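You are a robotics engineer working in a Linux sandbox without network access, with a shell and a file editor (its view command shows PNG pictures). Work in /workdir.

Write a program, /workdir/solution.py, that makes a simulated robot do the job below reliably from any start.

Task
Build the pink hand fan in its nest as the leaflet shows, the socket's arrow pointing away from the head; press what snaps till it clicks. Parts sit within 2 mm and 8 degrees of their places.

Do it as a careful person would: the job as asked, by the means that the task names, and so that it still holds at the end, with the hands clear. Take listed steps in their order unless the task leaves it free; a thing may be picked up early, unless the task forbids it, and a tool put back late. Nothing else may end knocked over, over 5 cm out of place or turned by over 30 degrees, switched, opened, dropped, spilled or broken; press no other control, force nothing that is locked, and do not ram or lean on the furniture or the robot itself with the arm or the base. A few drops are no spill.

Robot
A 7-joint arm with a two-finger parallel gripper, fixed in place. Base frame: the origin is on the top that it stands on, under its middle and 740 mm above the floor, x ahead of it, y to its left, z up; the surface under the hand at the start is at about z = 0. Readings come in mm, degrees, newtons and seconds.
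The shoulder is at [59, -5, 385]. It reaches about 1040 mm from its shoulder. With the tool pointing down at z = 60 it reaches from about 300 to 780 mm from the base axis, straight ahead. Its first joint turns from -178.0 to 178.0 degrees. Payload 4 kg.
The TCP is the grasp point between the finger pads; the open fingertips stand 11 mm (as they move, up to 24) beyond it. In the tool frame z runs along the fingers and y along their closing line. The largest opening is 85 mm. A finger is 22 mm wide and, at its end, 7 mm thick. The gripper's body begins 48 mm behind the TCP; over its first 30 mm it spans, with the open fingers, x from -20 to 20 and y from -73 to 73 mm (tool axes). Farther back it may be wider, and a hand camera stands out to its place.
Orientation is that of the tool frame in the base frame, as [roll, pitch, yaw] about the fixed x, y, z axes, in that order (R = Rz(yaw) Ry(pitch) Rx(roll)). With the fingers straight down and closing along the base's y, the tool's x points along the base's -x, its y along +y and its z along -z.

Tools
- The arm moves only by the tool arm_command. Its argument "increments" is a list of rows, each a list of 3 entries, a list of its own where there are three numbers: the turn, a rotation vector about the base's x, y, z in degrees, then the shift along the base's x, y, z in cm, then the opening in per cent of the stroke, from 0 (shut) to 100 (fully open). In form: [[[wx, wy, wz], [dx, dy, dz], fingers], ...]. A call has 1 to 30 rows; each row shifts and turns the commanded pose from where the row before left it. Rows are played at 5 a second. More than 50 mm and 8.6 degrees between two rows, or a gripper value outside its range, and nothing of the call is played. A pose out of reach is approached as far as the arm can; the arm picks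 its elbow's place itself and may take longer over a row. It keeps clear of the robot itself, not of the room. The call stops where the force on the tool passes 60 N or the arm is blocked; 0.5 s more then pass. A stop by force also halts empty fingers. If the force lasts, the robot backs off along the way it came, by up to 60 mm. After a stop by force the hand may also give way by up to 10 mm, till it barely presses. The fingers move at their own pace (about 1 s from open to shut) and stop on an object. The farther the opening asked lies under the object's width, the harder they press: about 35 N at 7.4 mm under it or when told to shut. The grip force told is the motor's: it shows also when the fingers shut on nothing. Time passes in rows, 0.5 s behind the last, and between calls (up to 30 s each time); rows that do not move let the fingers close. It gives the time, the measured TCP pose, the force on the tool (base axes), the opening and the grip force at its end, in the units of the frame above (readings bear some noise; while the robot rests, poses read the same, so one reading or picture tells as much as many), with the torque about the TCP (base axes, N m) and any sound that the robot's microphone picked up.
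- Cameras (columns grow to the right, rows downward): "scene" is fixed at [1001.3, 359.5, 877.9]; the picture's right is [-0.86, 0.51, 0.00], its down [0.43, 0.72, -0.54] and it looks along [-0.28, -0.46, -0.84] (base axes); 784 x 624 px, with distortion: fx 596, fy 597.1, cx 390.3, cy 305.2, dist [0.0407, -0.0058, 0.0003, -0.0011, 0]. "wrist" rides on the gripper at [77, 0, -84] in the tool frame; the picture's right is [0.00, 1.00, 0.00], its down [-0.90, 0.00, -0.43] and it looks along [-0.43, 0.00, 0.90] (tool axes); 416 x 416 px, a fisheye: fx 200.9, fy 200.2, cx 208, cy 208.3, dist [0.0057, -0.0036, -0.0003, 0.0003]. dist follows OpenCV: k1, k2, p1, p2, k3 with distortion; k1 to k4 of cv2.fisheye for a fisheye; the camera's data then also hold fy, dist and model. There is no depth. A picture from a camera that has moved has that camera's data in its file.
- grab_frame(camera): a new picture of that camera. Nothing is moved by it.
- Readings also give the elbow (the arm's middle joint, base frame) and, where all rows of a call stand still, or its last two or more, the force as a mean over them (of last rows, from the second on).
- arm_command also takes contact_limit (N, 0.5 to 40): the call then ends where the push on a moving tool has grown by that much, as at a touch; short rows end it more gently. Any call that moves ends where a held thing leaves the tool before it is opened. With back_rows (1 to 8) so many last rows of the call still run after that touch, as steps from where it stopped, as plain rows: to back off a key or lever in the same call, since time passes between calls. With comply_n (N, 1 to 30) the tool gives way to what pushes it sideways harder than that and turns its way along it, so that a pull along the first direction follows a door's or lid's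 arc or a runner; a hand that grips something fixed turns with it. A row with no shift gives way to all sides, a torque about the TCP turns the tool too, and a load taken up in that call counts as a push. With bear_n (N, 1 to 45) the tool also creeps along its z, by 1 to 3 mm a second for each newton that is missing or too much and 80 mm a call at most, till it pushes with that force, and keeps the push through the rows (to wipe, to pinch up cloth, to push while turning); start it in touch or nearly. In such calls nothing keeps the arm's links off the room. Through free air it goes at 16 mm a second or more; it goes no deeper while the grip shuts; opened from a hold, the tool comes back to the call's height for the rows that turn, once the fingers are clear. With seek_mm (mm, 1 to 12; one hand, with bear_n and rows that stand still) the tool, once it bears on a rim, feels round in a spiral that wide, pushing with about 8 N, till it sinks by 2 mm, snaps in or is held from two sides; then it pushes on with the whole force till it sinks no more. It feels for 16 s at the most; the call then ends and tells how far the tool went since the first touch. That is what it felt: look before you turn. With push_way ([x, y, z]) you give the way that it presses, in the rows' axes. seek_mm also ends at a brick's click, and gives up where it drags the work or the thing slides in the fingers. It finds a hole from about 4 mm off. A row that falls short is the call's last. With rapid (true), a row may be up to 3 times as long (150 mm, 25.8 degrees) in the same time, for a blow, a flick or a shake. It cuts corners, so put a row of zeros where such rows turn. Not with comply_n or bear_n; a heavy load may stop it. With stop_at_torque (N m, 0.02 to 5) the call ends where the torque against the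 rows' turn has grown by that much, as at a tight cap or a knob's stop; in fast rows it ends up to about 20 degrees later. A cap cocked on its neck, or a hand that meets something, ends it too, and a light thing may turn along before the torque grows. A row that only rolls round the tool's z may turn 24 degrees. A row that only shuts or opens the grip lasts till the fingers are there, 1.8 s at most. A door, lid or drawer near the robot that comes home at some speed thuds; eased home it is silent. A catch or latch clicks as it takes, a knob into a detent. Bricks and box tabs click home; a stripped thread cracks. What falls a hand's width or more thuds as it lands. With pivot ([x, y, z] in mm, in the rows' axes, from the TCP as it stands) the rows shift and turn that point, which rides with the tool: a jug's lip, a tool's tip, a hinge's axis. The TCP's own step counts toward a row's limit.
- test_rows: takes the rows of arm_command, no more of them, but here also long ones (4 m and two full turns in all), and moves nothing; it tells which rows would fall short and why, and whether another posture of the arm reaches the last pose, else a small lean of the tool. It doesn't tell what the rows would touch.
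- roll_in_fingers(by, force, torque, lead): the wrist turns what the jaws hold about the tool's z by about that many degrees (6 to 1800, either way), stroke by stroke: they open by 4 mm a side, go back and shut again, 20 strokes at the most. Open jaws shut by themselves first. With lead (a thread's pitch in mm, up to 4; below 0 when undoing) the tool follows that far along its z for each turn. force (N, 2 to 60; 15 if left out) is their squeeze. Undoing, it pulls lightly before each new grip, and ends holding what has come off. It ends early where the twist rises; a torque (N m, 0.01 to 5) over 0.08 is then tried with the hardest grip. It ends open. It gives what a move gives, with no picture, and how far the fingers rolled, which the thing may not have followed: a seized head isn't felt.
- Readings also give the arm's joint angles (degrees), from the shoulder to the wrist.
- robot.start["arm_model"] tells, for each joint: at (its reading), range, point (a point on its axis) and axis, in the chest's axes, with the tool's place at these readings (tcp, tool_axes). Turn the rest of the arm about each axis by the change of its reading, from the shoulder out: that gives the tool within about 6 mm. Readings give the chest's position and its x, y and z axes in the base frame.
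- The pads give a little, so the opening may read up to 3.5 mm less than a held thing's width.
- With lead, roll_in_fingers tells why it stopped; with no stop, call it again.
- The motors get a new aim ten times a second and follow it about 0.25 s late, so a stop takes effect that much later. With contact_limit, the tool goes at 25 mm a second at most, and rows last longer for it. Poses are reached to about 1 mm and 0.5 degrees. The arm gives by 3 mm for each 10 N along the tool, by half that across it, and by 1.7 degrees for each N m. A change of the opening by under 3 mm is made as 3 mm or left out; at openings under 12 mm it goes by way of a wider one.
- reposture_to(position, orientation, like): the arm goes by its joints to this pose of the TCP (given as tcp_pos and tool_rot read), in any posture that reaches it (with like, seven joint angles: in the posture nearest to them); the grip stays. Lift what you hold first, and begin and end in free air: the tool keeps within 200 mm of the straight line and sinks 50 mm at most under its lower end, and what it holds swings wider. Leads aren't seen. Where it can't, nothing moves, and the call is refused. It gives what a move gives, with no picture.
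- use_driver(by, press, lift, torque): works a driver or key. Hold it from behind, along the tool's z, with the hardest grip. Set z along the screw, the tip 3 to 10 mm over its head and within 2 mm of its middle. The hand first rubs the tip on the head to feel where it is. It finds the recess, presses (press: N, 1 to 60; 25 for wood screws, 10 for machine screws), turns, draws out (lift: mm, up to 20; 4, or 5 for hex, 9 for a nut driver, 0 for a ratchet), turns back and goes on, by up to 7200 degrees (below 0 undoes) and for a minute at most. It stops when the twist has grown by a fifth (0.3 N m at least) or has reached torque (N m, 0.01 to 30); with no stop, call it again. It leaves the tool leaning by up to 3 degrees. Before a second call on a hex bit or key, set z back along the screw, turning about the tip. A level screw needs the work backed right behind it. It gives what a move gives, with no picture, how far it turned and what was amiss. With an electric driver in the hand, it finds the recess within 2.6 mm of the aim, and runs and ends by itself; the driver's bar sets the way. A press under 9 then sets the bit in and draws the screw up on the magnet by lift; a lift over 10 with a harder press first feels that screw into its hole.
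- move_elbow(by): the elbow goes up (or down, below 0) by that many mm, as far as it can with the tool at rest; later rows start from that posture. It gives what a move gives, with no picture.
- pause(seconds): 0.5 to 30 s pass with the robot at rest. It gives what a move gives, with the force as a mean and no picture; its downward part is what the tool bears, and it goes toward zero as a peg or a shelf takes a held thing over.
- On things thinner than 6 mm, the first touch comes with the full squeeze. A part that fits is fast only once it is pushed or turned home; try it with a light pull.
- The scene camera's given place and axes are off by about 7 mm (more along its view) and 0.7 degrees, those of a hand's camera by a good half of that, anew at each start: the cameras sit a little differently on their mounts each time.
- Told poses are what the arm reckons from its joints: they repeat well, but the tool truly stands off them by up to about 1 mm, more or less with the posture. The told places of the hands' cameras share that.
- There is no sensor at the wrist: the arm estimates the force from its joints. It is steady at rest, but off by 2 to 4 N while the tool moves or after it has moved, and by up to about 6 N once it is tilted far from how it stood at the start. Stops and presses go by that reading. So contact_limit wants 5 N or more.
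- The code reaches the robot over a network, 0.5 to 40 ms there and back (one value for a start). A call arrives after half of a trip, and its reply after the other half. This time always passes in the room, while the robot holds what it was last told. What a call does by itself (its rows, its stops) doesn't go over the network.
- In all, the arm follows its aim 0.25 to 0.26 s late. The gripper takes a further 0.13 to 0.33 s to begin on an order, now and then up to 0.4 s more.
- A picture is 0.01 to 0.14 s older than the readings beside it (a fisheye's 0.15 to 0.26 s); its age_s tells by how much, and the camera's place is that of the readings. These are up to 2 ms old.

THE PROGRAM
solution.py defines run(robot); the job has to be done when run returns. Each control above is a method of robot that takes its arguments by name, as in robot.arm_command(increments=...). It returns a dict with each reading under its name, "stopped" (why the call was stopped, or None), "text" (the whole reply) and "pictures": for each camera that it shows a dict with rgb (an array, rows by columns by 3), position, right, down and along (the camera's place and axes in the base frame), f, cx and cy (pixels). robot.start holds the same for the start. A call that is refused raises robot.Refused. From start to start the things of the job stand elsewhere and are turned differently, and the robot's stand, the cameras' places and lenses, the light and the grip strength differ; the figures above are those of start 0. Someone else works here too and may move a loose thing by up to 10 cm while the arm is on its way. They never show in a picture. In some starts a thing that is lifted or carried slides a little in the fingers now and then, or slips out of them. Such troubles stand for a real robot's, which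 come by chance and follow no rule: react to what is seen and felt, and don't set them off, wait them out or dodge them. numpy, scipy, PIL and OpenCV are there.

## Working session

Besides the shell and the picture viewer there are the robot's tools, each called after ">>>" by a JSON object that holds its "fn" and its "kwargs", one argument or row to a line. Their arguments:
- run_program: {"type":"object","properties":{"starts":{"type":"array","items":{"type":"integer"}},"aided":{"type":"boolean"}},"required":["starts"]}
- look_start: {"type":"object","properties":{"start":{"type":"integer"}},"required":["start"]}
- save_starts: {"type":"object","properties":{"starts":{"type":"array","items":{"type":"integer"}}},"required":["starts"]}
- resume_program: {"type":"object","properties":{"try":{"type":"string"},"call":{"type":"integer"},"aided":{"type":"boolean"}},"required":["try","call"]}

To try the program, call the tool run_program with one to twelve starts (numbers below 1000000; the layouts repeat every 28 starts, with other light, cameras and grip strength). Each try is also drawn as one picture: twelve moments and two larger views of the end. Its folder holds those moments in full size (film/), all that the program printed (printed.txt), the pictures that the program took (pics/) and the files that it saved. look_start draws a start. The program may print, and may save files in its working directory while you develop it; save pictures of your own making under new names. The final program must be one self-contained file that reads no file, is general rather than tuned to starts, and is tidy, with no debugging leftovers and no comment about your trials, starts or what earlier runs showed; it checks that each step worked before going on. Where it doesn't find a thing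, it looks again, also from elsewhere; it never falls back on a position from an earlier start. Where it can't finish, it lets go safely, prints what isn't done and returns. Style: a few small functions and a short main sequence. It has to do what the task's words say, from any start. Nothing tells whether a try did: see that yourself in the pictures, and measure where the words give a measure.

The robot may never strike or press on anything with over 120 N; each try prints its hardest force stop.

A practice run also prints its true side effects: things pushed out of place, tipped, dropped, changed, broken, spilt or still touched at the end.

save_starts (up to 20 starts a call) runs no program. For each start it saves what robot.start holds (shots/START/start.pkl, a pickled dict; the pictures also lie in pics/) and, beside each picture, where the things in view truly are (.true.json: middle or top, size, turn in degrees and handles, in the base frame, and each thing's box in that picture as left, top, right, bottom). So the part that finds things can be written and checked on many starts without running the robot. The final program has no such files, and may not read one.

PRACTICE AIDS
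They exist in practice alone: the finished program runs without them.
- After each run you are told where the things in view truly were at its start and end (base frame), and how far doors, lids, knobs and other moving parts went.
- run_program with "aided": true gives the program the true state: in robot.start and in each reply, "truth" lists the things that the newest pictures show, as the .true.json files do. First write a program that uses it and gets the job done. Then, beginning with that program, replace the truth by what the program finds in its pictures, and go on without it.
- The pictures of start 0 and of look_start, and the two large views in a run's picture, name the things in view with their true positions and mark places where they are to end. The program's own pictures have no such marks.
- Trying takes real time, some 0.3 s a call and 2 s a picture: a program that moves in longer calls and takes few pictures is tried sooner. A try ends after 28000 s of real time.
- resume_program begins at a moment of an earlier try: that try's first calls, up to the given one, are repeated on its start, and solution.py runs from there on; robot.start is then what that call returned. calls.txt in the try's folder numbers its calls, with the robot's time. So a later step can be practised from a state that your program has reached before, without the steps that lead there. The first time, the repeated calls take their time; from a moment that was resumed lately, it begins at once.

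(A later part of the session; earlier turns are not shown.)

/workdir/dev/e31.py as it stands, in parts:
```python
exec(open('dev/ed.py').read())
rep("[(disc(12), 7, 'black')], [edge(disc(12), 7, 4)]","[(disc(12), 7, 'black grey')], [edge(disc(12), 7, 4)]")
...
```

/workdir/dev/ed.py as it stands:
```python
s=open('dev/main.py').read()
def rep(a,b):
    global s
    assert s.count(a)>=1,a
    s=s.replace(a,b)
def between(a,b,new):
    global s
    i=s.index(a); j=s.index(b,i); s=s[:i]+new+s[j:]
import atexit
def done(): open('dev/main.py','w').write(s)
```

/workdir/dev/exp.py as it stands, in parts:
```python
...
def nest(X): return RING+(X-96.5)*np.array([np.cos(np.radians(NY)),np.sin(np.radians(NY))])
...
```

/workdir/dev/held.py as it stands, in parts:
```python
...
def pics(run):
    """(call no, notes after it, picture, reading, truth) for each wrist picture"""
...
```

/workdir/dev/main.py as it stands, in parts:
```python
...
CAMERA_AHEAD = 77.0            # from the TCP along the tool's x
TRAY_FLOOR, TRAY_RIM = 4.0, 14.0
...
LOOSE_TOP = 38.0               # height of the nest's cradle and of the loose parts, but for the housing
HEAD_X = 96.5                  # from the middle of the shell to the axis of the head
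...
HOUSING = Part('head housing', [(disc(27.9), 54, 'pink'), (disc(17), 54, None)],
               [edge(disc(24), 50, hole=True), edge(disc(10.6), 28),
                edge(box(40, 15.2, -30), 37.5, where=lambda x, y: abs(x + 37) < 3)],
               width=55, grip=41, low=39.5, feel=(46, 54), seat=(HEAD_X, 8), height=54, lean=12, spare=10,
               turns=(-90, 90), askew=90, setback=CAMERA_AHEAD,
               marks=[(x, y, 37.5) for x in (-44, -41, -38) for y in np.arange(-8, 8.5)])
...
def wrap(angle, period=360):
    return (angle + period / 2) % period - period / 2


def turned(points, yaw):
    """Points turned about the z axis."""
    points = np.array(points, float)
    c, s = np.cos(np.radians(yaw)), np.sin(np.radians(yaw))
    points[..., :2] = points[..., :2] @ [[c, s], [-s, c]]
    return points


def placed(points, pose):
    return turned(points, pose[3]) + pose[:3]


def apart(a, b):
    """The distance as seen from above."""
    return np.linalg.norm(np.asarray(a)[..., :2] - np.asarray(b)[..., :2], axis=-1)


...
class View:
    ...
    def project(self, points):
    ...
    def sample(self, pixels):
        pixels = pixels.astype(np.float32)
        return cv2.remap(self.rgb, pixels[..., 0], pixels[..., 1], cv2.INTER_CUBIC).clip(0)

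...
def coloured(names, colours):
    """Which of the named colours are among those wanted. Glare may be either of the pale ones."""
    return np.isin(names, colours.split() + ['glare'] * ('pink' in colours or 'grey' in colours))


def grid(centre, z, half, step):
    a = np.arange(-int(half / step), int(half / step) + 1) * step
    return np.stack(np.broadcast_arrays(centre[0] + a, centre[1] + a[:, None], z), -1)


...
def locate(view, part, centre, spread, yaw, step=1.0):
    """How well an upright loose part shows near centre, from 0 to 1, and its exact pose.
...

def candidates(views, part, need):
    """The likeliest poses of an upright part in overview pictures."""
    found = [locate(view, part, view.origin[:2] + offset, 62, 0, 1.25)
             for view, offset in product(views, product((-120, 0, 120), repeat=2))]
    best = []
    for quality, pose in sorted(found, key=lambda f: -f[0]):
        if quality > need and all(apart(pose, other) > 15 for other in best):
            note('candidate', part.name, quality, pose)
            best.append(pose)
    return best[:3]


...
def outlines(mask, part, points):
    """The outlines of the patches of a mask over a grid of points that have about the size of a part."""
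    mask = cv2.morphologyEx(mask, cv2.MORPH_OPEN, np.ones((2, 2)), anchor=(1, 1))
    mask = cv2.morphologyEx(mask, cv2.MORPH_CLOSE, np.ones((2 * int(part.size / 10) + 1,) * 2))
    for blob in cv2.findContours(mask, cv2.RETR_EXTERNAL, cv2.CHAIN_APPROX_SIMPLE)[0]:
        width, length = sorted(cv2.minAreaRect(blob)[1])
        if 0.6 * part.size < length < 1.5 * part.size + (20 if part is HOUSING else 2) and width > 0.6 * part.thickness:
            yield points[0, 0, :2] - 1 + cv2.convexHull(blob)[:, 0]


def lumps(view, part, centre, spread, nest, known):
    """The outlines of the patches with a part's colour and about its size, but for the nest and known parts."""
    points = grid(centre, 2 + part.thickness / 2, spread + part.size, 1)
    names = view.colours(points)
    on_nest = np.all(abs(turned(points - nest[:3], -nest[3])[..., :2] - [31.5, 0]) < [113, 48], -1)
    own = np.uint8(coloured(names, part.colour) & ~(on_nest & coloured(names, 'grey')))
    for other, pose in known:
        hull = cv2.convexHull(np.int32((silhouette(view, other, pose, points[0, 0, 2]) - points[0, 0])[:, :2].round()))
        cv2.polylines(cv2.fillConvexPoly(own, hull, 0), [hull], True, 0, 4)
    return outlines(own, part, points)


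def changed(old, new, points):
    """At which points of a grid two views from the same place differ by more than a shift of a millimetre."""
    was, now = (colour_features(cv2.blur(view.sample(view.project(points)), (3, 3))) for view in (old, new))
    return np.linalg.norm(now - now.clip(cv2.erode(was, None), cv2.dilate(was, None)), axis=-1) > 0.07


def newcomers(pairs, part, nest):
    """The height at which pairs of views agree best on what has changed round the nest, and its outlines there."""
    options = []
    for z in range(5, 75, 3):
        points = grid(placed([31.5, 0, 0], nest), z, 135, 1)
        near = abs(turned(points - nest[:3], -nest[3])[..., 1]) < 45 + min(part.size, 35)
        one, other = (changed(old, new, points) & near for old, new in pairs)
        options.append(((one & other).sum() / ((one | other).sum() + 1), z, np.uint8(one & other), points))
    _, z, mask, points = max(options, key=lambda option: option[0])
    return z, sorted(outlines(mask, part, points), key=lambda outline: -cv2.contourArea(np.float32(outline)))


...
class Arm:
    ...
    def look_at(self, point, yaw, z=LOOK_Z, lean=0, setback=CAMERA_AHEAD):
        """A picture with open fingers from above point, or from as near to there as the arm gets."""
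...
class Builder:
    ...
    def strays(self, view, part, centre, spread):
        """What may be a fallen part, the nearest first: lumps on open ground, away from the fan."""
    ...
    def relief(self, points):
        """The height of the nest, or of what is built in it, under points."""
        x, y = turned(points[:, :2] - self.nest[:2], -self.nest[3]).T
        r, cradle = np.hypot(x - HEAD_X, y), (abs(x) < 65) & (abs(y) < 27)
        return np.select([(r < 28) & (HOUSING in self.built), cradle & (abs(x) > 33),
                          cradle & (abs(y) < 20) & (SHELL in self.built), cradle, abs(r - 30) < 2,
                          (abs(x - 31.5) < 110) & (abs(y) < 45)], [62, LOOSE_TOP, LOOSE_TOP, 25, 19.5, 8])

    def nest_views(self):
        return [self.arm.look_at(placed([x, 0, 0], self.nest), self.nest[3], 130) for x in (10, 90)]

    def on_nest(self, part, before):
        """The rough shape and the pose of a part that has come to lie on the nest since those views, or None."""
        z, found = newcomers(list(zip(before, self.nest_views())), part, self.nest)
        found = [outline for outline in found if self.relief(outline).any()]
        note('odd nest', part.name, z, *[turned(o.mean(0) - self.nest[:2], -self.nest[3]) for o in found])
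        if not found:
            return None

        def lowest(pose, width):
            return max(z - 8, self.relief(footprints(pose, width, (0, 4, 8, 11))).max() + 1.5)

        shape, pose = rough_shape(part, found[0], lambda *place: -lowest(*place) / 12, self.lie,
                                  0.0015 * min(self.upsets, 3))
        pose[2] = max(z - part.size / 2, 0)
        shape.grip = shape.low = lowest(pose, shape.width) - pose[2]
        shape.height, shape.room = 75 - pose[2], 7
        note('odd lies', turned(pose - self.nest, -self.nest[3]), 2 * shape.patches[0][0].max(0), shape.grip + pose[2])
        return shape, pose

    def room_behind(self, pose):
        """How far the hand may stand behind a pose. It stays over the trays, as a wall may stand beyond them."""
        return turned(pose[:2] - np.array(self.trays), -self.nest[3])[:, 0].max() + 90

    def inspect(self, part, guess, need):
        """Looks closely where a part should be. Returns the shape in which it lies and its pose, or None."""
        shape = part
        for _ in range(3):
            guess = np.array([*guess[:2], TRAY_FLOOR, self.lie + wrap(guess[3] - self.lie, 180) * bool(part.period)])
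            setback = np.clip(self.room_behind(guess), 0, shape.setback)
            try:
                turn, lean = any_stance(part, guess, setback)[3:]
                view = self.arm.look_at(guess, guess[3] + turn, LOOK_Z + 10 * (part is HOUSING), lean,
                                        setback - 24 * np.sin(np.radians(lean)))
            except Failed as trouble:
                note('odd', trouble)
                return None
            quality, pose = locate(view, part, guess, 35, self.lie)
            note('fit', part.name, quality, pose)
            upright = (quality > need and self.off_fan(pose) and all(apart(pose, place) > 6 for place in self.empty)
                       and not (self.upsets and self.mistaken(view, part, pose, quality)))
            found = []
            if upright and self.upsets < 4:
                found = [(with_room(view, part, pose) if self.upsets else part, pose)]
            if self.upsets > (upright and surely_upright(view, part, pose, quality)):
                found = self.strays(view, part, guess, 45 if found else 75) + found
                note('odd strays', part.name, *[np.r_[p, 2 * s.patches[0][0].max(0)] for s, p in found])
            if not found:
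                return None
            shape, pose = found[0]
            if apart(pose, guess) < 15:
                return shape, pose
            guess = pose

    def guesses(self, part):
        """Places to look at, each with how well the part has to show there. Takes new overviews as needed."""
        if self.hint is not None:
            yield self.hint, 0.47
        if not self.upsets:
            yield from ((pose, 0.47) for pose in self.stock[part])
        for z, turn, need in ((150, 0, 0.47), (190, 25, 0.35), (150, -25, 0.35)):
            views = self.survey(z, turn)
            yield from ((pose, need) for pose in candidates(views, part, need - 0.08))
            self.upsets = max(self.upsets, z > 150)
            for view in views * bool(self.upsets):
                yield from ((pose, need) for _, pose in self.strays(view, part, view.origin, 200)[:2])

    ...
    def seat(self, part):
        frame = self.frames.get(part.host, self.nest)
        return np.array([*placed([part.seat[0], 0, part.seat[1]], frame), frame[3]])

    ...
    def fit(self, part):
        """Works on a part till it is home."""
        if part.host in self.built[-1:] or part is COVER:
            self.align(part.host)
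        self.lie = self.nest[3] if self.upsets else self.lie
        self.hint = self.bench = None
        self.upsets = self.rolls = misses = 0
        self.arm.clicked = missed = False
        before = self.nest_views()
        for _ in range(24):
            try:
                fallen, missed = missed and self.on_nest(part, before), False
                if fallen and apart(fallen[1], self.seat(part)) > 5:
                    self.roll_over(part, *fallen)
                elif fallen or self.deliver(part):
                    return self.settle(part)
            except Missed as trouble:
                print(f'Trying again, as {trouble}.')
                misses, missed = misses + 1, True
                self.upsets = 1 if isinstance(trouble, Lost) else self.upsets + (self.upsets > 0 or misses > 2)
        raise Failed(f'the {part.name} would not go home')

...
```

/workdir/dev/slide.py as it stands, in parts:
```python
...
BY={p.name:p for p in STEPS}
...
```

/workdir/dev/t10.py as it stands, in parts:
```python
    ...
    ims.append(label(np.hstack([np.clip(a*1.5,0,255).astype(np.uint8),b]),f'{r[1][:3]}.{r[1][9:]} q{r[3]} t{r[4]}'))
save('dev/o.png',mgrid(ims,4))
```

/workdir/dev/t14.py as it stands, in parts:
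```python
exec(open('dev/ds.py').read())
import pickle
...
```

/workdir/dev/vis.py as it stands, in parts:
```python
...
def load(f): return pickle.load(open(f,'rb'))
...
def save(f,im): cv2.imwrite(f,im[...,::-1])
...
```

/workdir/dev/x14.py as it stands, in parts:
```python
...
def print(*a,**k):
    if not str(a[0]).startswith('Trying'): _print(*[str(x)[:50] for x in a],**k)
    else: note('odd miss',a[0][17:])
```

```bash
cd /workdir; cat > dev/e32.py <<'EOF'
exec(open('dev/ed.py').read())
rep('''def lumps(''','''def over_plate(points, nest, margin=0.0):
    """Which points lie over the nest's plate, or within a margin of it."""
    return np.all(abs(turned(points[..., :2] - nest[:2], -nest[3]) - [31.5, 0]) < np.add([110, 45], margin), -1)


def lumps(''')
rep('''    on_nest = np.all(abs(turned(points - nest[:3], -nest[3])[..., :2] - [31.5, 0]) < [113, 48], -1)
    own = np.uint8(coloured(names, part.colour) & ~(on_nest & coloured(names, 'grey')))
''','''    own = np.uint8(coloured(names, part.colour) & ~(over_plate(points, nest, 3) & coloured(names, 'grey')))
''')
rep('''z, 135, 1)
        near = abs(turned(points - nest[:3], -nest[3])[..., 1]) < 45 + min(part.size, 35)
''','''z, 150, 1)
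        near = over_plate(points, nest, min(part.size + 8, 35))
''')
rep('''abs(r - 30) < 2,
                          (abs(x - 31.5) < 110) & (abs(y) < 45)], [62, LOOSE_TOP, LOOSE_TOP, 25, 19.5, 8])''','''abs(r - 30) < 2,
                          over_plate(points, self.nest)], [62, LOOSE_TOP, LOOSE_TOP, 25, 19.5, 8])''')
rep("if self.relief(outline).any()]","if over_plate(outline, self.nest, 8).any()]")
rep("on the nest since those views, or None","on or against the nest since those views")
rep('''def candidates(views, part, need):
    """The likeliest poses of an upright part in overview pictures."""
    found = [locate(view, part, view.origin[:2] + offset, 62, 0, 1.25)
             for view, offset in product(views, product((-120, 0, 120), repeat=2))]
''','''def candidates(views, part, need, spread=180):
    """The likeliest poses of an upright part in overview pictures, within spread of where they were taken."""
    found = [locate(view, part, view.origin[:2] + offset, 62, 0, 1.25)
             for view, offset in product(views, product(range(60 - spread, spread, 120), repeat=2))]
''')
rep('''        for z, turn, need in ((150, 0, 0.47), (190, 25, 0.35), (150, -25, 0.35)):
''','''        for z, turn, need, spread in ((150, 0, 0.47, 180), (190, 25, 0.35, 180), (190, -25, 0.35, 300)):
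''')
rep("candidates(views, part, need - 0.08))","candidates(views, part, need - 0.08, spread))")
rep("self.strays(view, part, view.origin, 200)[:2]","self.strays(view, part, view.origin, spread + 20)[:2]")
done()
EOF
python3 dev/e32.py; (cat dev/main.py dev/dbg.py dev/x14.py; echo "_SEED=1; _SHARE=0.6; _RANGE=(5,55); _PARTS=[CELL,BUTTON,MOTOR,GRILLE,CAP,RING]") > solution.py; python3 -c "import solution"
```

```text
(no output)
```

>>> {"fn": "run_program", "kwargs": {
  "starts": [147,151,150],
  "aided": true
}}

```text
start 147: the program ran to its end; ended at 648 s after 348 calls; force stops 0; side effects: none; picture: runs/059_start147/film.png
truly, at the start (base frame, mm): ribbed handle shell middle [684.0, -226.0, 11.0], turned 87.0 degrees; charging socket block middle [678.0, -335.0, 14.0], turned 87.0 degrees; fan battery cell middle [530.0, 88.0, 9.0], turned 58.0 degrees; switch board middle [618.0, -177.0, 10.0], turned 87.0 degrees; head housing middle [651.0, 249.0, 31.0], turned 85.0 degrees; small motor middle [675.0, 341.0, 19.0], turned 85.0 degrees; front grille middle [520.0, 248.0, 8.0], turned 85.0 degrees; cell clip middle [615.0, -247.0, 11.0], turned 87.0 degrees; button cap middle [611.0, -317.0, 10.0], turned 87.0 degrees; loose impeller middle [609.0, 335.0, 12.0], turned 85.0 degrees; display cap middle [585.0, 244.0, 8.0], turned 85.0 degrees; front ring middle [526.0, 338.0, 9.0], turned 85.0 degrees; handle cover middle [550.0, -243.0, 13.0], turned 87.0 degrees; handle parts tray middle [618.0, -247.0, 7.0], turned 87.0 degrees; hand fan leaflet middle [355.0, -91.0, 133.0], turned 96.0 degrees
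truly, at the end (base frame, mm): ribbed handle shell middle [664.0, -13.0, 32.0], turned 90.0 degrees; head housing middle [665.0, 74.0, 35.0], turned 89.0 degrees; front grille middle [666.0, 83.0, 62.0], turned 89.0 degrees; button cap middle [664.0, 22.0, 47.0], turned 90.0 degrees; loose impeller middle [665.0, 83.0, 49.0], turned 89.0 degrees; display cap middle [666.0, 83.0, 65.0], turned -74.0 degrees; front ring middle [665.0, 83.0, 63.0], turned 84.0 degrees; handle cover middle [664.0, -13.0, 42.0], turned 90.0 degrees; handle parts tray middle [618.0, -247.0, 7.0], turned 87.0 degrees; hand fan leaflet middle [355.0, -91.0, 133.0], turned 96.0 degrees; head parts tray middle [589.0, 287.0, 7.0], turned 85.0 degrees
The fan is built.

start 151: the program ran to its end; ended at 900 s after 463 calls; force stops 0; side effects: none; picture: runs/059_start151/film.png
truly, at the start (base frame, mm): ribbed handle shell middle [718.0, -268.0, 11.0], turned 90.0 degrees; charging socket block middle [719.0, -378.0, 14.0], turned 90.0 degrees; fan battery cell middle [559.0, 22.0, 9.0], turned 114.0 degrees; switch board middle [650.0, -224.0, 10.0], turned 90.0 degrees; head housing middle [765.0, 208.0, 31.0], turned 112.0 degrees; small motor middle [743.0, 302.0, 19.0], turned 112.0 degrees; front grille middle [649.0, 148.0, 8.0], turned 112.0 degrees; cell clip middle [651.0, -294.0, 11.0], turned 90.0 degrees; button cap middle [651.0, -364.0, 10.0], turned 90.0 degrees; loose impeller middle [687.0, 265.0, 12.0], turned 112.0 degrees; display cap middle [708.0, 174.0, 8.0], turned 112.0 degrees; front ring middle [612.0, 230.0, 9.0], turned 112.0 degrees; handle cover middle [586.0, -294.0, 13.0], turned 90.0 degrees; hand fan leaflet middle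 [407.0, 41.0, 133.0], turned 88.0 degrees; boxed wrist strap middle [384.0, 296.0, 14.0], turned 90.0 degrees; boxed wrist strap middle [386.0, 347.0, 14.0], turned 89.0 degrees
truly, at the end (base frame, mm): ribbed handle shell middle [715.0, -63.0, 32.0], turned 90.0 degrees; head housing middle [715.0, 24.0, 35.0], turned 90.0 degrees; front grille middle [715.0, 33.0, 62.0], turned -104.0 degrees; button cap middle [715.0, -29.0, 47.0], turned 90.0 degrees; loose impeller middle [715.0, 33.0, 49.0], turned 89.0 degrees; display cap middle [715.0, 33.0, 65.0], turned -144.0 degrees; front ring middle [715.0, 33.0, 63.0], turned -112.0 degrees; handle cover middle [715.0, -63.0, 42.0], turned 90.0 degrees; handle parts tray middle [654.0, -294.0, 7.0], turned 90.0 degrees; hand fan leaflet middle [407.0, 41.0, 133.0], turned 88.0 degrees; head parts tray middle [693.0, 214.0, 7.0], turned 112.0 degrees
The fan is built.

start 150: the program ran to its end; ended at 1067 s after 542 calls; force stops 1, the hardest at 63 N; side effects: none; picture: runs/059_start150/film.png
truly, at the start (base frame, mm): ribbed handle shell middle [633.0, -228.0, 11.0], turned 89.0 degrees; charging socket block middle [631.0, -338.0, 14.0], turned 89.0 degrees; fan battery cell middle [465.0, -28.0, 9.0], turned 83.0 degrees; switch board middle [566.0, -182.0, 10.0], turned 89.0 degrees; head housing middle [684.0, 220.0, 31.0], turned 76.0 degrees; small motor middle [721.0, 308.0, 19.0], turned 76.0 degrees; front grille middle [555.0, 239.0, 8.0], turned 76.0 degrees; cell clip middle [564.0, -252.0, 11.0], turned 89.0 degrees; button cap middle [563.0, -322.0, 10.0], turned 89.0 degrees; loose impeller middle [655.0, 311.0, 12.0], turned 76.0 degrees; display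 cap middle [618.0, 226.0, 8.0], turned 76.0 degrees; front ring middle [573.0, 327.0, 9.0], turned 76.0 degrees; handle cover middle [499.0, -250.0, 13.0], turned 89.0 degrees; hand fan leaflet middle [304.0, 24.0, 133.0], turned 84.0 degrees; head parts tray middle [629.0, 267.0, 7.0], turned 76.0 degrees; handle parts tray middle [567.0, -252.0, 7.0], turned 89.0 degrees
truly, at the end (base frame, mm): ribbed handle shell middle [616.0, -13.0, 32.0], turned 90.0 degrees; charging socket block middle [615.0, -67.0, 37.0], turned 89.0 degrees; fan battery cell middle [615.0, -27.0, 36.0], turned 90.0 degrees; switch board middle [615.0, 21.0, 40.0], turned 90.0 degrees; head housing middle [615.0, 74.0, 35.0], turned 90.0 degrees; front grille middle [616.0, 84.0, 62.0], turned -64.0 degrees; cell clip middle [616.0, -27.0, 40.0], turned 90.0 degrees; button cap middle [615.0, 21.0, 47.0], turned 128.0 degrees; loose impeller middle [615.0, 84.0, 49.0], turned 90.0 degrees; display cap middle [637.0, 139.0, 5.0], turned -59.0 degrees; front ring middle [572.0, 328.0, 9.0], turned 76.0 degrees; handle cover middle [501.0, -250.0, 13.0], turned 88.0 degrees; hand fan leaflet middle [268.0, 11.0, 133.0], turned 78.0 degrees; handle parts tray middle [569.0, -252.0, 7.0], turned 89.0 degrees; head parts tray middle [627.0, 268.0, 7.0], turned 76.0 degrees
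Not done, as the display cap was not found. Still
```

```bash
cd /workdir; for a in "150 display"; do set -- $a; echo == $1; sed -n "/odd dropped $2/,\$p" runs/059_start$1/log.txt | grep -v -E 'odd strays [a-z ]*$' | cut -c1-150 | head -90; done;  grep -E 'STOP|odd (dropped|truth|lies|nest)' runs/059_start1{47,51}/log.txt | cut -c14-170
```

```text
== 150
 449 odd dropped display cap 36.81
 449 odd miss x.
 453 odd nest display cap 8
 453 odd truth display cap [152.0 -22.00 5.00 9.00]
 455 fit display cap 0.15 [582.6 116.0 0.00 90.07]
 455 odd strays display cap [636.1 137.8 0.00 75.07 30.15 45.61]
 457 fit display cap 0.28 [636.4 142.2 0.00 90.07]
 457 odd strays display cap [638.1 143.8 0.00 90.07 32.02 29.99] [576.4 160.2 0.00 82.57 8.71 33.89]
 459 free place [62.14 111.9 0.00] 66.00 52.19
 462 grasp display cap [6.62 0.12 12.69] 0.00 [0.40 -1.90 6.30]
 462 odd grasp display cap [6.62 0.12 12.69] 0.00
 463 odd miss the display cap could not be gripped.
 467 odd nest display cap 11
 467 odd truth display cap [152.0 -22.00 5.00 9.00]
 469 fit display cap 0.16 [636.0 146.8 0.00 270.1]
 479 fit display cap 0.21 [642.1 145.1 0.00 270.1]
 479 odd strays display cap [590.0 155.9 0.00 262.6 8.02 26.56]
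 481 fit display cap 0.20 [581.5 121.1 0.00 270.1]
 481 odd strays display cap [593.4 156.1 0.00 262.6 6.29 21.73]
 484 grasp display cap [0.91 0.90 12.41] 0.00 [1.30 -0.90 4.80]
 484 odd grasp display cap [0.91 0.90 12.41] 0.00
 485 odd miss the display cap could not be gripped.
 489 odd nest display cap 23
 489 odd truth display cap [152.0 -22.00 5.00 9.00]
 491 fit display cap 0.23 [581.8 115.3 0.00 270.1]
 491 odd strays display cap [639.1 141.5 0.00 262.6 29.40 34.23]
 493 fit display cap 0.16 [638.4 145.4 0.00 270.1]
 502 fit display cap 0.19 [629.5 148.0 0.00 270.1]
 503 STOP stopped in row 18: the force on the tool passed its limit at 63 N (the readings are from after the stop); the commanded pose is now the meas
 503 odd unwind False
 507 STOP stopped in row 27: the arm was blocked (hand on something outside); the commanded pose is now the measured one
 507 odd the hand did not get to where it should look from
 513 candidate display cap 0.31 [637.8 139.8 0.00 0.00]
 513 candidate display cap 0.30 [517.3 -61.68 0.00 0.00]
 515 fit display cap 0.21 [640.4 144.9 0.00 270.1]
 517 fit display cap 0.21 [515.1 -60.86 0.00 270.1]
 519 fit display cap 0.25 [506.9 -57.21 0.00 270.1]
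 526 candidate display cap 0.32 [514.1 -55.34 0.00 0.00]
 526 candidate display cap 0.30 [367.9 -180.7 0.00 0.00]
 526 candidate display cap 0.30 [636.7 139.8 0.00 0.00]
 529 fit display cap 0.25 [513.0 -56.38 0.00 270.1]
 531 fit display cap 0.20 [339.0 -195.0 0.00 270.1]
 531 odd strays display cap [343.3 -195.0 0.00 322.6 14.30 25.05]
 533 fit display cap 0.16 [310.0 -203.2 0.00 270.1]
 535 fit display cap 0.20 [637.3 145.8 0.00 270.1]
 537 fit display cap 0.16 [636.4 146.8 0.00 270.1]
 539 fit display cap 0.14 [649.6 -85.22 0.00 270.1]
 541 fit display cap 0.18 [507.1 -59.81 0.00 270.1]
cpu 72
t147/log.txt:  70 STOP stopped in row 6: the held thing left the tool; the commanded pose is now the measured one
t147/log.txt:  71 odd dropped battery cell 5.83
t147/log.txt:  75 odd nest battery cell 8 [2.54 45.38]
t147/log.txt:  75 odd lies [9.76 45.98 0.00 -84.91] [39.40 70.44] 9.50
t147/log.txt:  75 odd truth battery cell [13.00 41.00 17.00 20.00]
t147/log.txt:  83 STOP stopped in row 7: the held thing left the tool; the commanded pose is now the measured one
t147/log.txt:  88 odd nest battery cell 5
t147/log.txt:  88 odd truth battery cell [20.00 90.00 9.00 124.0]
t147/log.txt: 239 odd dropped display cap 5.52
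t147/log.txt: 243 odd nest display cap 29
t147/log.txt: 243 odd truth display cap [158.0 -8.00 4.00 180.0]
t147/log.txt: 263 odd nest display cap 38
t147/log.txt: 263 odd truth display cap [158.0 -7.00 4.00 180.0]
t147/log.txt: 285 odd nest display cap 23
t147/log.txt: 285 odd truth display cap [59.00 110.0 4.00 180.0]
t147/log.txt: 345 STOP stopped in row 3: it sank and bears again, or is held from two sides; the commanded pose is now the measured one
t151/log.txt:  83 odd dropped battery cell 49.13
t151/log.txt:  87 odd nest battery cell 5 [24.58 60.54]
t151/log.txt:  87 odd lies [26.86 63.11 0.00 1.11] [79.14 30.79] 9.50
t151/log.txt:  87 odd truth battery cell [27.00 64.00 9.00 17.00]
t151/log.txt: 239 odd dropped front grille 48.92
t151/log.txt: 243 odd nest front grille 5
t151/log.txt: 243 odd truth front grille [199.0 45.00 8.00 180.0]
t151/log.txt: 262 odd nest front grille 41
t151/log.txt: 262 odd truth front grille [199.0 44.00 8.00 180.0]
t151/log.txt: 285 odd nest front grille 56
t151/log.txt: 285 odd truth front grille [66.00 118.0 4.00 180.0]
t151/log.txt: 327 odd dropped display cap 47.79
t151/log.txt: 331 odd nest display cap 20
t151/log.txt: 331 odd truth display cap [233.0 -176.0 4.00 0.00]
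t151/log.txt: 379 odd dropped front ring 53.46
t151/log.txt: 383 odd nest front ring 5
t151/log.txt: 383 odd truth front ring [207.0 54.00 9.00 180.0]
t151/log.txt: 403 odd nest front ring 5
t151/log.txt: 403 odd truth front ring [259.0 54.00 9.00 180.0]
```

```bash
cd /workdir; python3 - <<'EOF'
import pickle,numpy as np
L=pickle.load(open('runs/059_start150/log.pkl','rb'))
for l in L:
    if 493<=l[1]<=513:
        if l[0]=='note': print(l[1],'note',l[2][:3])
        else: print(l[1],l[0],l[3].get('tcp_pos'),l[3].get('tool_rot'),l[3].get('ft_force'),len(l[2].get('increments',[])), np.round(np.sum([r[1] for r in l[2].get('increments',[[0,[0,0,0]]])],0)*10))
EOF
grep -n calibrated runs/059_start150/log.txt
```

```text
493 grab_frame None None None 0 [0 0 0]
493 note ['fit', 'display cap', np.float64(0.15698708534240724)]
493 note ['odd strays', 'display cap']
494 arm_command [619.4, 210.9, 149.7] [179.8, 0.1, 90.2] [1.3, -0.4, 0.7] 30 [-19.  -7.  60.]
495 arm_command [619.4, 210.9, 149.8] [179.8, 0.1, 90.1] [1.2, -0.5, 0.6] 1 [0 0 0]
496 grab_frame None None None 0 [0 0 0]
497 arm_command [615.2, -78.4, 150.2] [180.0, 0.0, 90.1] [1.8, -1.6, 0.3] 12 [  -4. -289.    0.]
498 grab_frame None None None 0 [0 0 0]
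499 arm_command [559.6, -312.8, 150.0] [-179.9, 0.0, 90.1] [0.7, -0.1, 0.3] 11 [ -56. -235.   -0.]
500 grab_frame None None None 0 [0 0 0]
501 arm_command [641.5, 214.9, 90.0] [-180.0, -0.1, -89.8] [1.1, -1.5, 0.3] 30 [ 82. 527. -60.]
502 grab_frame None None None 0 [0 0 0]
502 note ['fit', 'display cap', np.float64(0.19308457195758819)]
502 note ['odd strays', 'display cap']
503 arm_command [620.7, -307.6, 93.2] [177.6, -3.0, -89.9] [1.6, -0.2, 1.8] 19 [ -17. -595.    0.]
503 note ['STOP', 'stopped in row 18: the force on the tool passed its limit at 63 N (the readings are from after the stop); the commanded pose is now the measured one']
503 note ['odd unwind', False]
504 arm_command [619.3, -303.6, 369.0] [178.9, 0.0, -89.2] [1.1, 1.4, 1.9] 7 [  0.   0. 277.]
505 arm_command [612.6, -0.6, 368.1] [179.2, 1.4, -60.9] [0.2, -2.2, 1.1] 8 [ -6. 302.   0.]
506 reposture_to [612.6, -0.6, 368.0] [-180.0, 0.0, 90.0] [0.9, -1.8, -0.3] 0 [0 0 0]
507 arm_command [658.2, -311.0, 359.9] [-176.4, -6.1, -85.3] [2.6, -1.5, -1.4] 30 [   7. -377. -199.]
507 note ['STOP', 'stopped in row 27: the arm was blocked (hand on something outside); the commanded pose is now the measured one']
507 note ['odd', 'the hand did not get to where it should look from']
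508 arm_command [592.7, 218.9, 192.1] [-179.0, 2.0, 64.7] [0.8, 0.1, 1.1] 30 [ -66.  528. -170.]
509 grab_frame None None None 0 [0 0 0]
510 arm_command [588.5, -72.0, 190.7] [-179.5, 0.8, 64.8] [0.3, -0.3, 0.5] 12 [  -4. -290.   -1.]
511 grab_frame None None None 0 [0 0 0]
512 arm_command [533.1, -306.8, 191.0] [-179.6, 0.7, 64.9] [2.2, 0.1, 0.3] 11 [ -56. -235.   -0.]
513 grab_frame None None None 0 [0 0 0]
513 note ['candidate', 'display cap', np.float64(0.3063671779632568)]
513 note ['candidate', 'display cap', np.float64(0.3025535535812378)]
2:  13 calibrated [615.6 -13.30 0.00 90.07] [0.44 0.08 -0.01 0.64 -0.51 -0.08] 0.99
```

View /workdir/runs/059_start150/film.png

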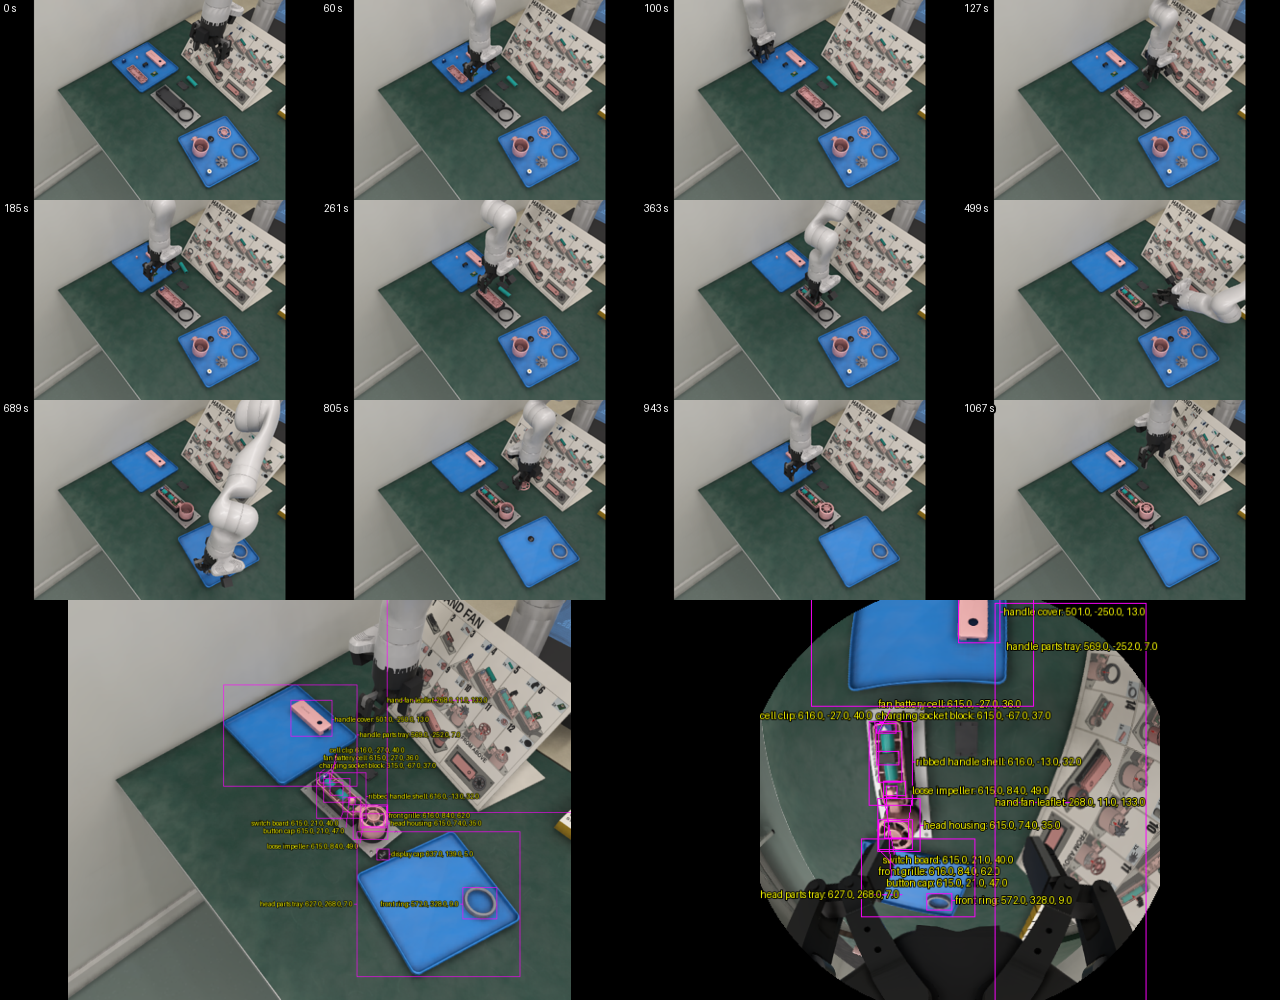

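```bash
cd /workdir; cat > dev/t15.py <<'EOF'
exec(open('dev/ds.py').read())
ims=[]
for run,n,name in [('059_start150',453,'display cap'),('059_start147',243,'display cap'),('057_start157',338,'display cap')]:
    run='runs/'+run; part=BY[name]
    P=pics(run); g=view(P[0]).gains; nest=[l[2][1] for l in load(run+'/log.pkl') if l[0]=='note' and l[2][0]=='calibrated'][0]
    i=[k for k,o in enumerate(P) if o['n']==n][0]; new=[P[i-1],P[i]]
    def same(a,b): return np.linalg.norm(np.array(a['reading']['tcp_pos'])-b['reading']['tcp_pos'])<3
    j=[k for k in range(1,i-1) if same(P[k],P[i]) and same(P[k-1],P[i-1])][-1]
    pairs=[(view(P[j-1],g),view(new[0],g)),(view(P[j],g),view(new[1],g))]
    z,f=newcomers(pairs,part,nest); print(z,len(f))
    pts=placed(grid([110,0],5,80,1),nest)
    row=[]
    for a,b in pairs:
        row+=[np.clip(1.4*a.sample(a.project(pts)),0,255).astype(np.uint8),np.clip(1.4*b.sample(b.project(pts)),0,255).astype(np.uint8),np.repeat(np.uint8(changed(a,b,pts))[...,None]*255,3,2)]
    ims+= [cv2.resize(r,None,fx=1.3,fy=1.3) for r in row]
save('dev/o.png',mgrid(ims,6))
EOF
python3 dev/t15.py
```

```text
8 0
29 0
47 0
```

View /workdir/dev/o.png

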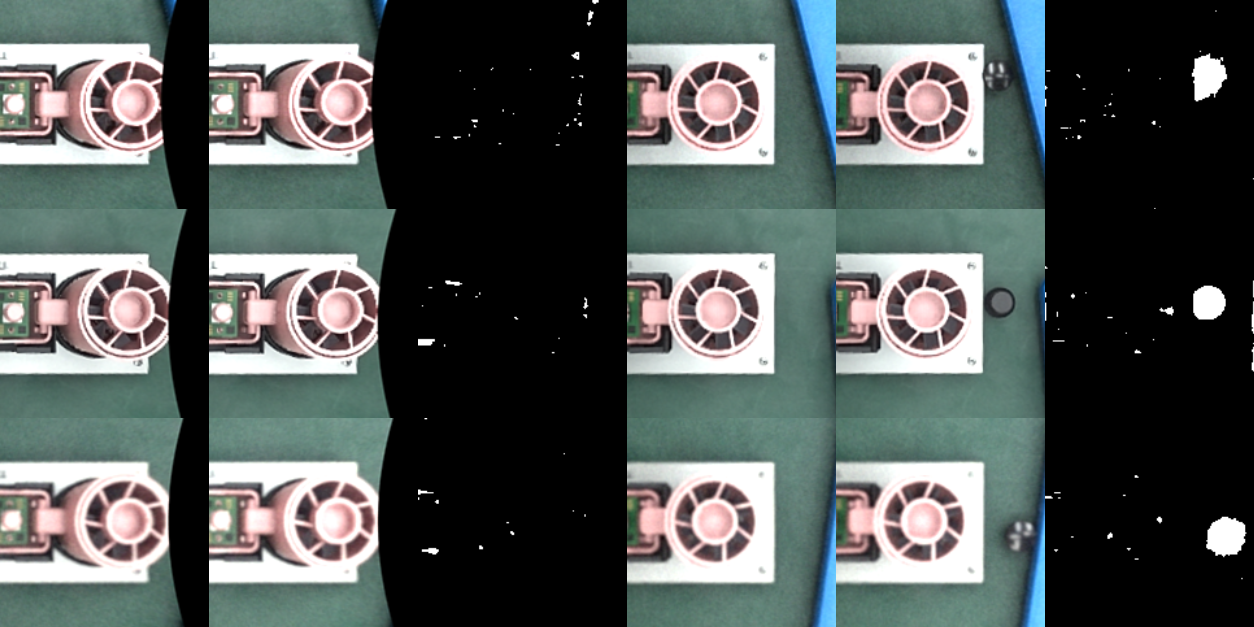

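```bash
cd /workdir; cat > dev/e33.py <<'EOF'
exec(open('dev/ed.py').read())
rep('''    def nest_views(self):
        return [self.arm.look_at(placed([x, 0, 0], self.nest), self.nest[3], 130) for x in (10, 90)]
''','''    def nest_views(self, part):
        """Two pictures of the end of the nest to which a part is brought."""
        places = (90, 160) if part.seat[0] == HEAD_X else (90, 10)
        return [self.arm.look_at(placed([x, 0, 0], self.nest), self.nest[3], 130) for x in places]
''')
rep("self.nest_views())","self.nest_views(part))")
rep("before = self.nest_views()","before = self.nest_views(part)")
rep('''        if 0.6 * part.size < length < 1.5 * part.size + (20 if part is HOUSING else 2) and width > 0.6 * part.thickness:
''','''        longest = 1.5 * part.size + (20 if part is HOUSING else 2)
        if 0.6 * part.size < length < longest and width > max(0.6 * part.thickness, 9.7):
''')
rep('''        shape = part
        for _ in range(3):
            guess = np.array([*guess[:2], TRAY_FLOOR, self.lie + wrap(guess[3] - self.lie, 180) * bool(part.period)])
            setback = np.clip(self.room_behind(guess), 0, shape.setback)
''','''        shape, seen = part, False
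        for _ in range(3):
            room = self.room_behind(guess)
            if room < CAMERA_AHEAD:
                self.lie = self.nest[3] + wrap(self.lie - self.nest[3], 180)
            guess = np.array([*guess[:2], TRAY_FLOOR, self.lie + wrap(guess[3] - self.lie, 180) * bool(part.period)])
            setback = np.clip(room, 0, shape.setback) if seen or room > -25 else room
''')
rep('''            if apart(pose, guess) < 15:
                return shape, pose
            guess = pose
''','''            if apart(pose, guess) < 15 and setback >= 0:
                return shape, pose
            guess, seen = pose, True
''')
done()
EOF
python3 dev/e33.py; python3 - <<'EOF'
exec(open('dev/ds.py').read())
# how far beyond the trays' middles parts have lain, and the lie used
out=[]
for run in sorted(glob.glob('runs/05[0-6]*')):
    L=load(run+'/log.pkl'); nest=[l[2][1] for l in L if l[0]=='note' and l[2][0]=='calibrated'][0]; trays=[l[2][1] for l in L if l[0]=='note' and l[2][0]=='nest'][-1]
    for l in L:
        if l[0]=='note' and l[2][0]=='fit' and l[2][2]>0.5:
            p=l[2][3]; out.append((round(turned(p[:2]-np.array(trays),-nest[3])[:,0].max()+90),l[2][1],round(wrap(p[3]-nest[3])),run[5:]))
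out.sort(); print(out[:25]); print([o for o in out if o[0]<77 and abs(o[2])>60])
EOF
```

```text
Traceback (most recent call last):
  File "<stdin>", line 5, in <module>
  File "/workdir/dev/vis.py", line 2, in load
    def load(f): return pickle.load(open(f,'rb'))
                                    ~~~~^^^^^^^^
FileNotFoundError: [Errno 2] No such file or directory: 'runs/056_start146/log.pkl'
```

```bash
cd /workdir; python3 - <<'EOF'
exec(open('dev/ds.py').read())
out=[]
for run in sorted(glob.glob('runs/05[0-4]*')+glob.glob('runs/04*')):
    if not os.path.exists(run+'/log.pkl'): continue
    L=load(run+'/log.pkl')
    try: nest=[l[2][1] for l in L if l[0]=='note' and l[2][0]=='calibrated'][0]; trays=[l[2][1] for l in L if l[0]=='note' and l[2][0]=='nest'][-1]
    except IndexError: continue
    for l in L:
        if l[0]=='note' and l[2][0]=='fit' and l[2][2]>0.5:
            p=l[2][3]; out.append((round(turned(p[:2]-np.array(trays),-nest[3])[:,0].max()+90),l[2][1],round(wrap(p[3]-nest[3])),run[5:]))
out.sort(); print(out[:25]); print([o for o in out if o[0]<77 and abs(o[2])>60])
EOF
```

```text
[(-26, 'socket block', 1, '040_start58'), (-19, 'socket block', -4, '040_start53'), (-19, 'socket block', -4, '043_start53'), (-17, 'socket block', -1, '051_start117'), (-17, 'socket block', 0, '048_start117'), (-14, 'socket block', 1, '044_start16'), (-13, 'socket block', -2, '050_start76'), (-13, 'socket block', 0, '040_start62'), (-11, 'socket block', -1, '051_start85'), (-9, 'button cap', -2, '040_start58'), (-7, 'socket block', 0, '054_start136'), (-6, 'socket block', -2, '054_start139'), (-6, 'socket block', 1, '043_start67'), (-4, 'socket block', -2, '040_start55'), (-4, 'socket block', -2, '051_start86'), (-4, 'socket block', -1, '044_start2'), (-3, 'socket block',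 -1, '053_start130'), (-1, 'button cap', -3, '043_start53'), (-1, 'button cap', -2, '040_start53'), (-1, 'button cap', -1, '048_start117'), (-1, 'button cap', -1, '051_start117'), (-1, 'socket block', 0, '054_start145'), (0, 'socket block', -6, '053_start134'), (0, 'socket block', -2, '053_start80'), (1, 'socket block', -4, '050_start71')]
[]
```

```bash
cd /workdir; sed -i 's/seen or room > -25/seen or room > -30/' dev/main.py; (cat dev/main.py dev/dbg.py dev/x14.py; echo "_SEED=1; _SHARE=0.6; _RANGE=(5,55); _PARTS=[CELL,BUTTON,MOTOR,GRILLE,CAP,RING]") > solution.py; python3 -c "import solution"
```

```text
(no output)
```

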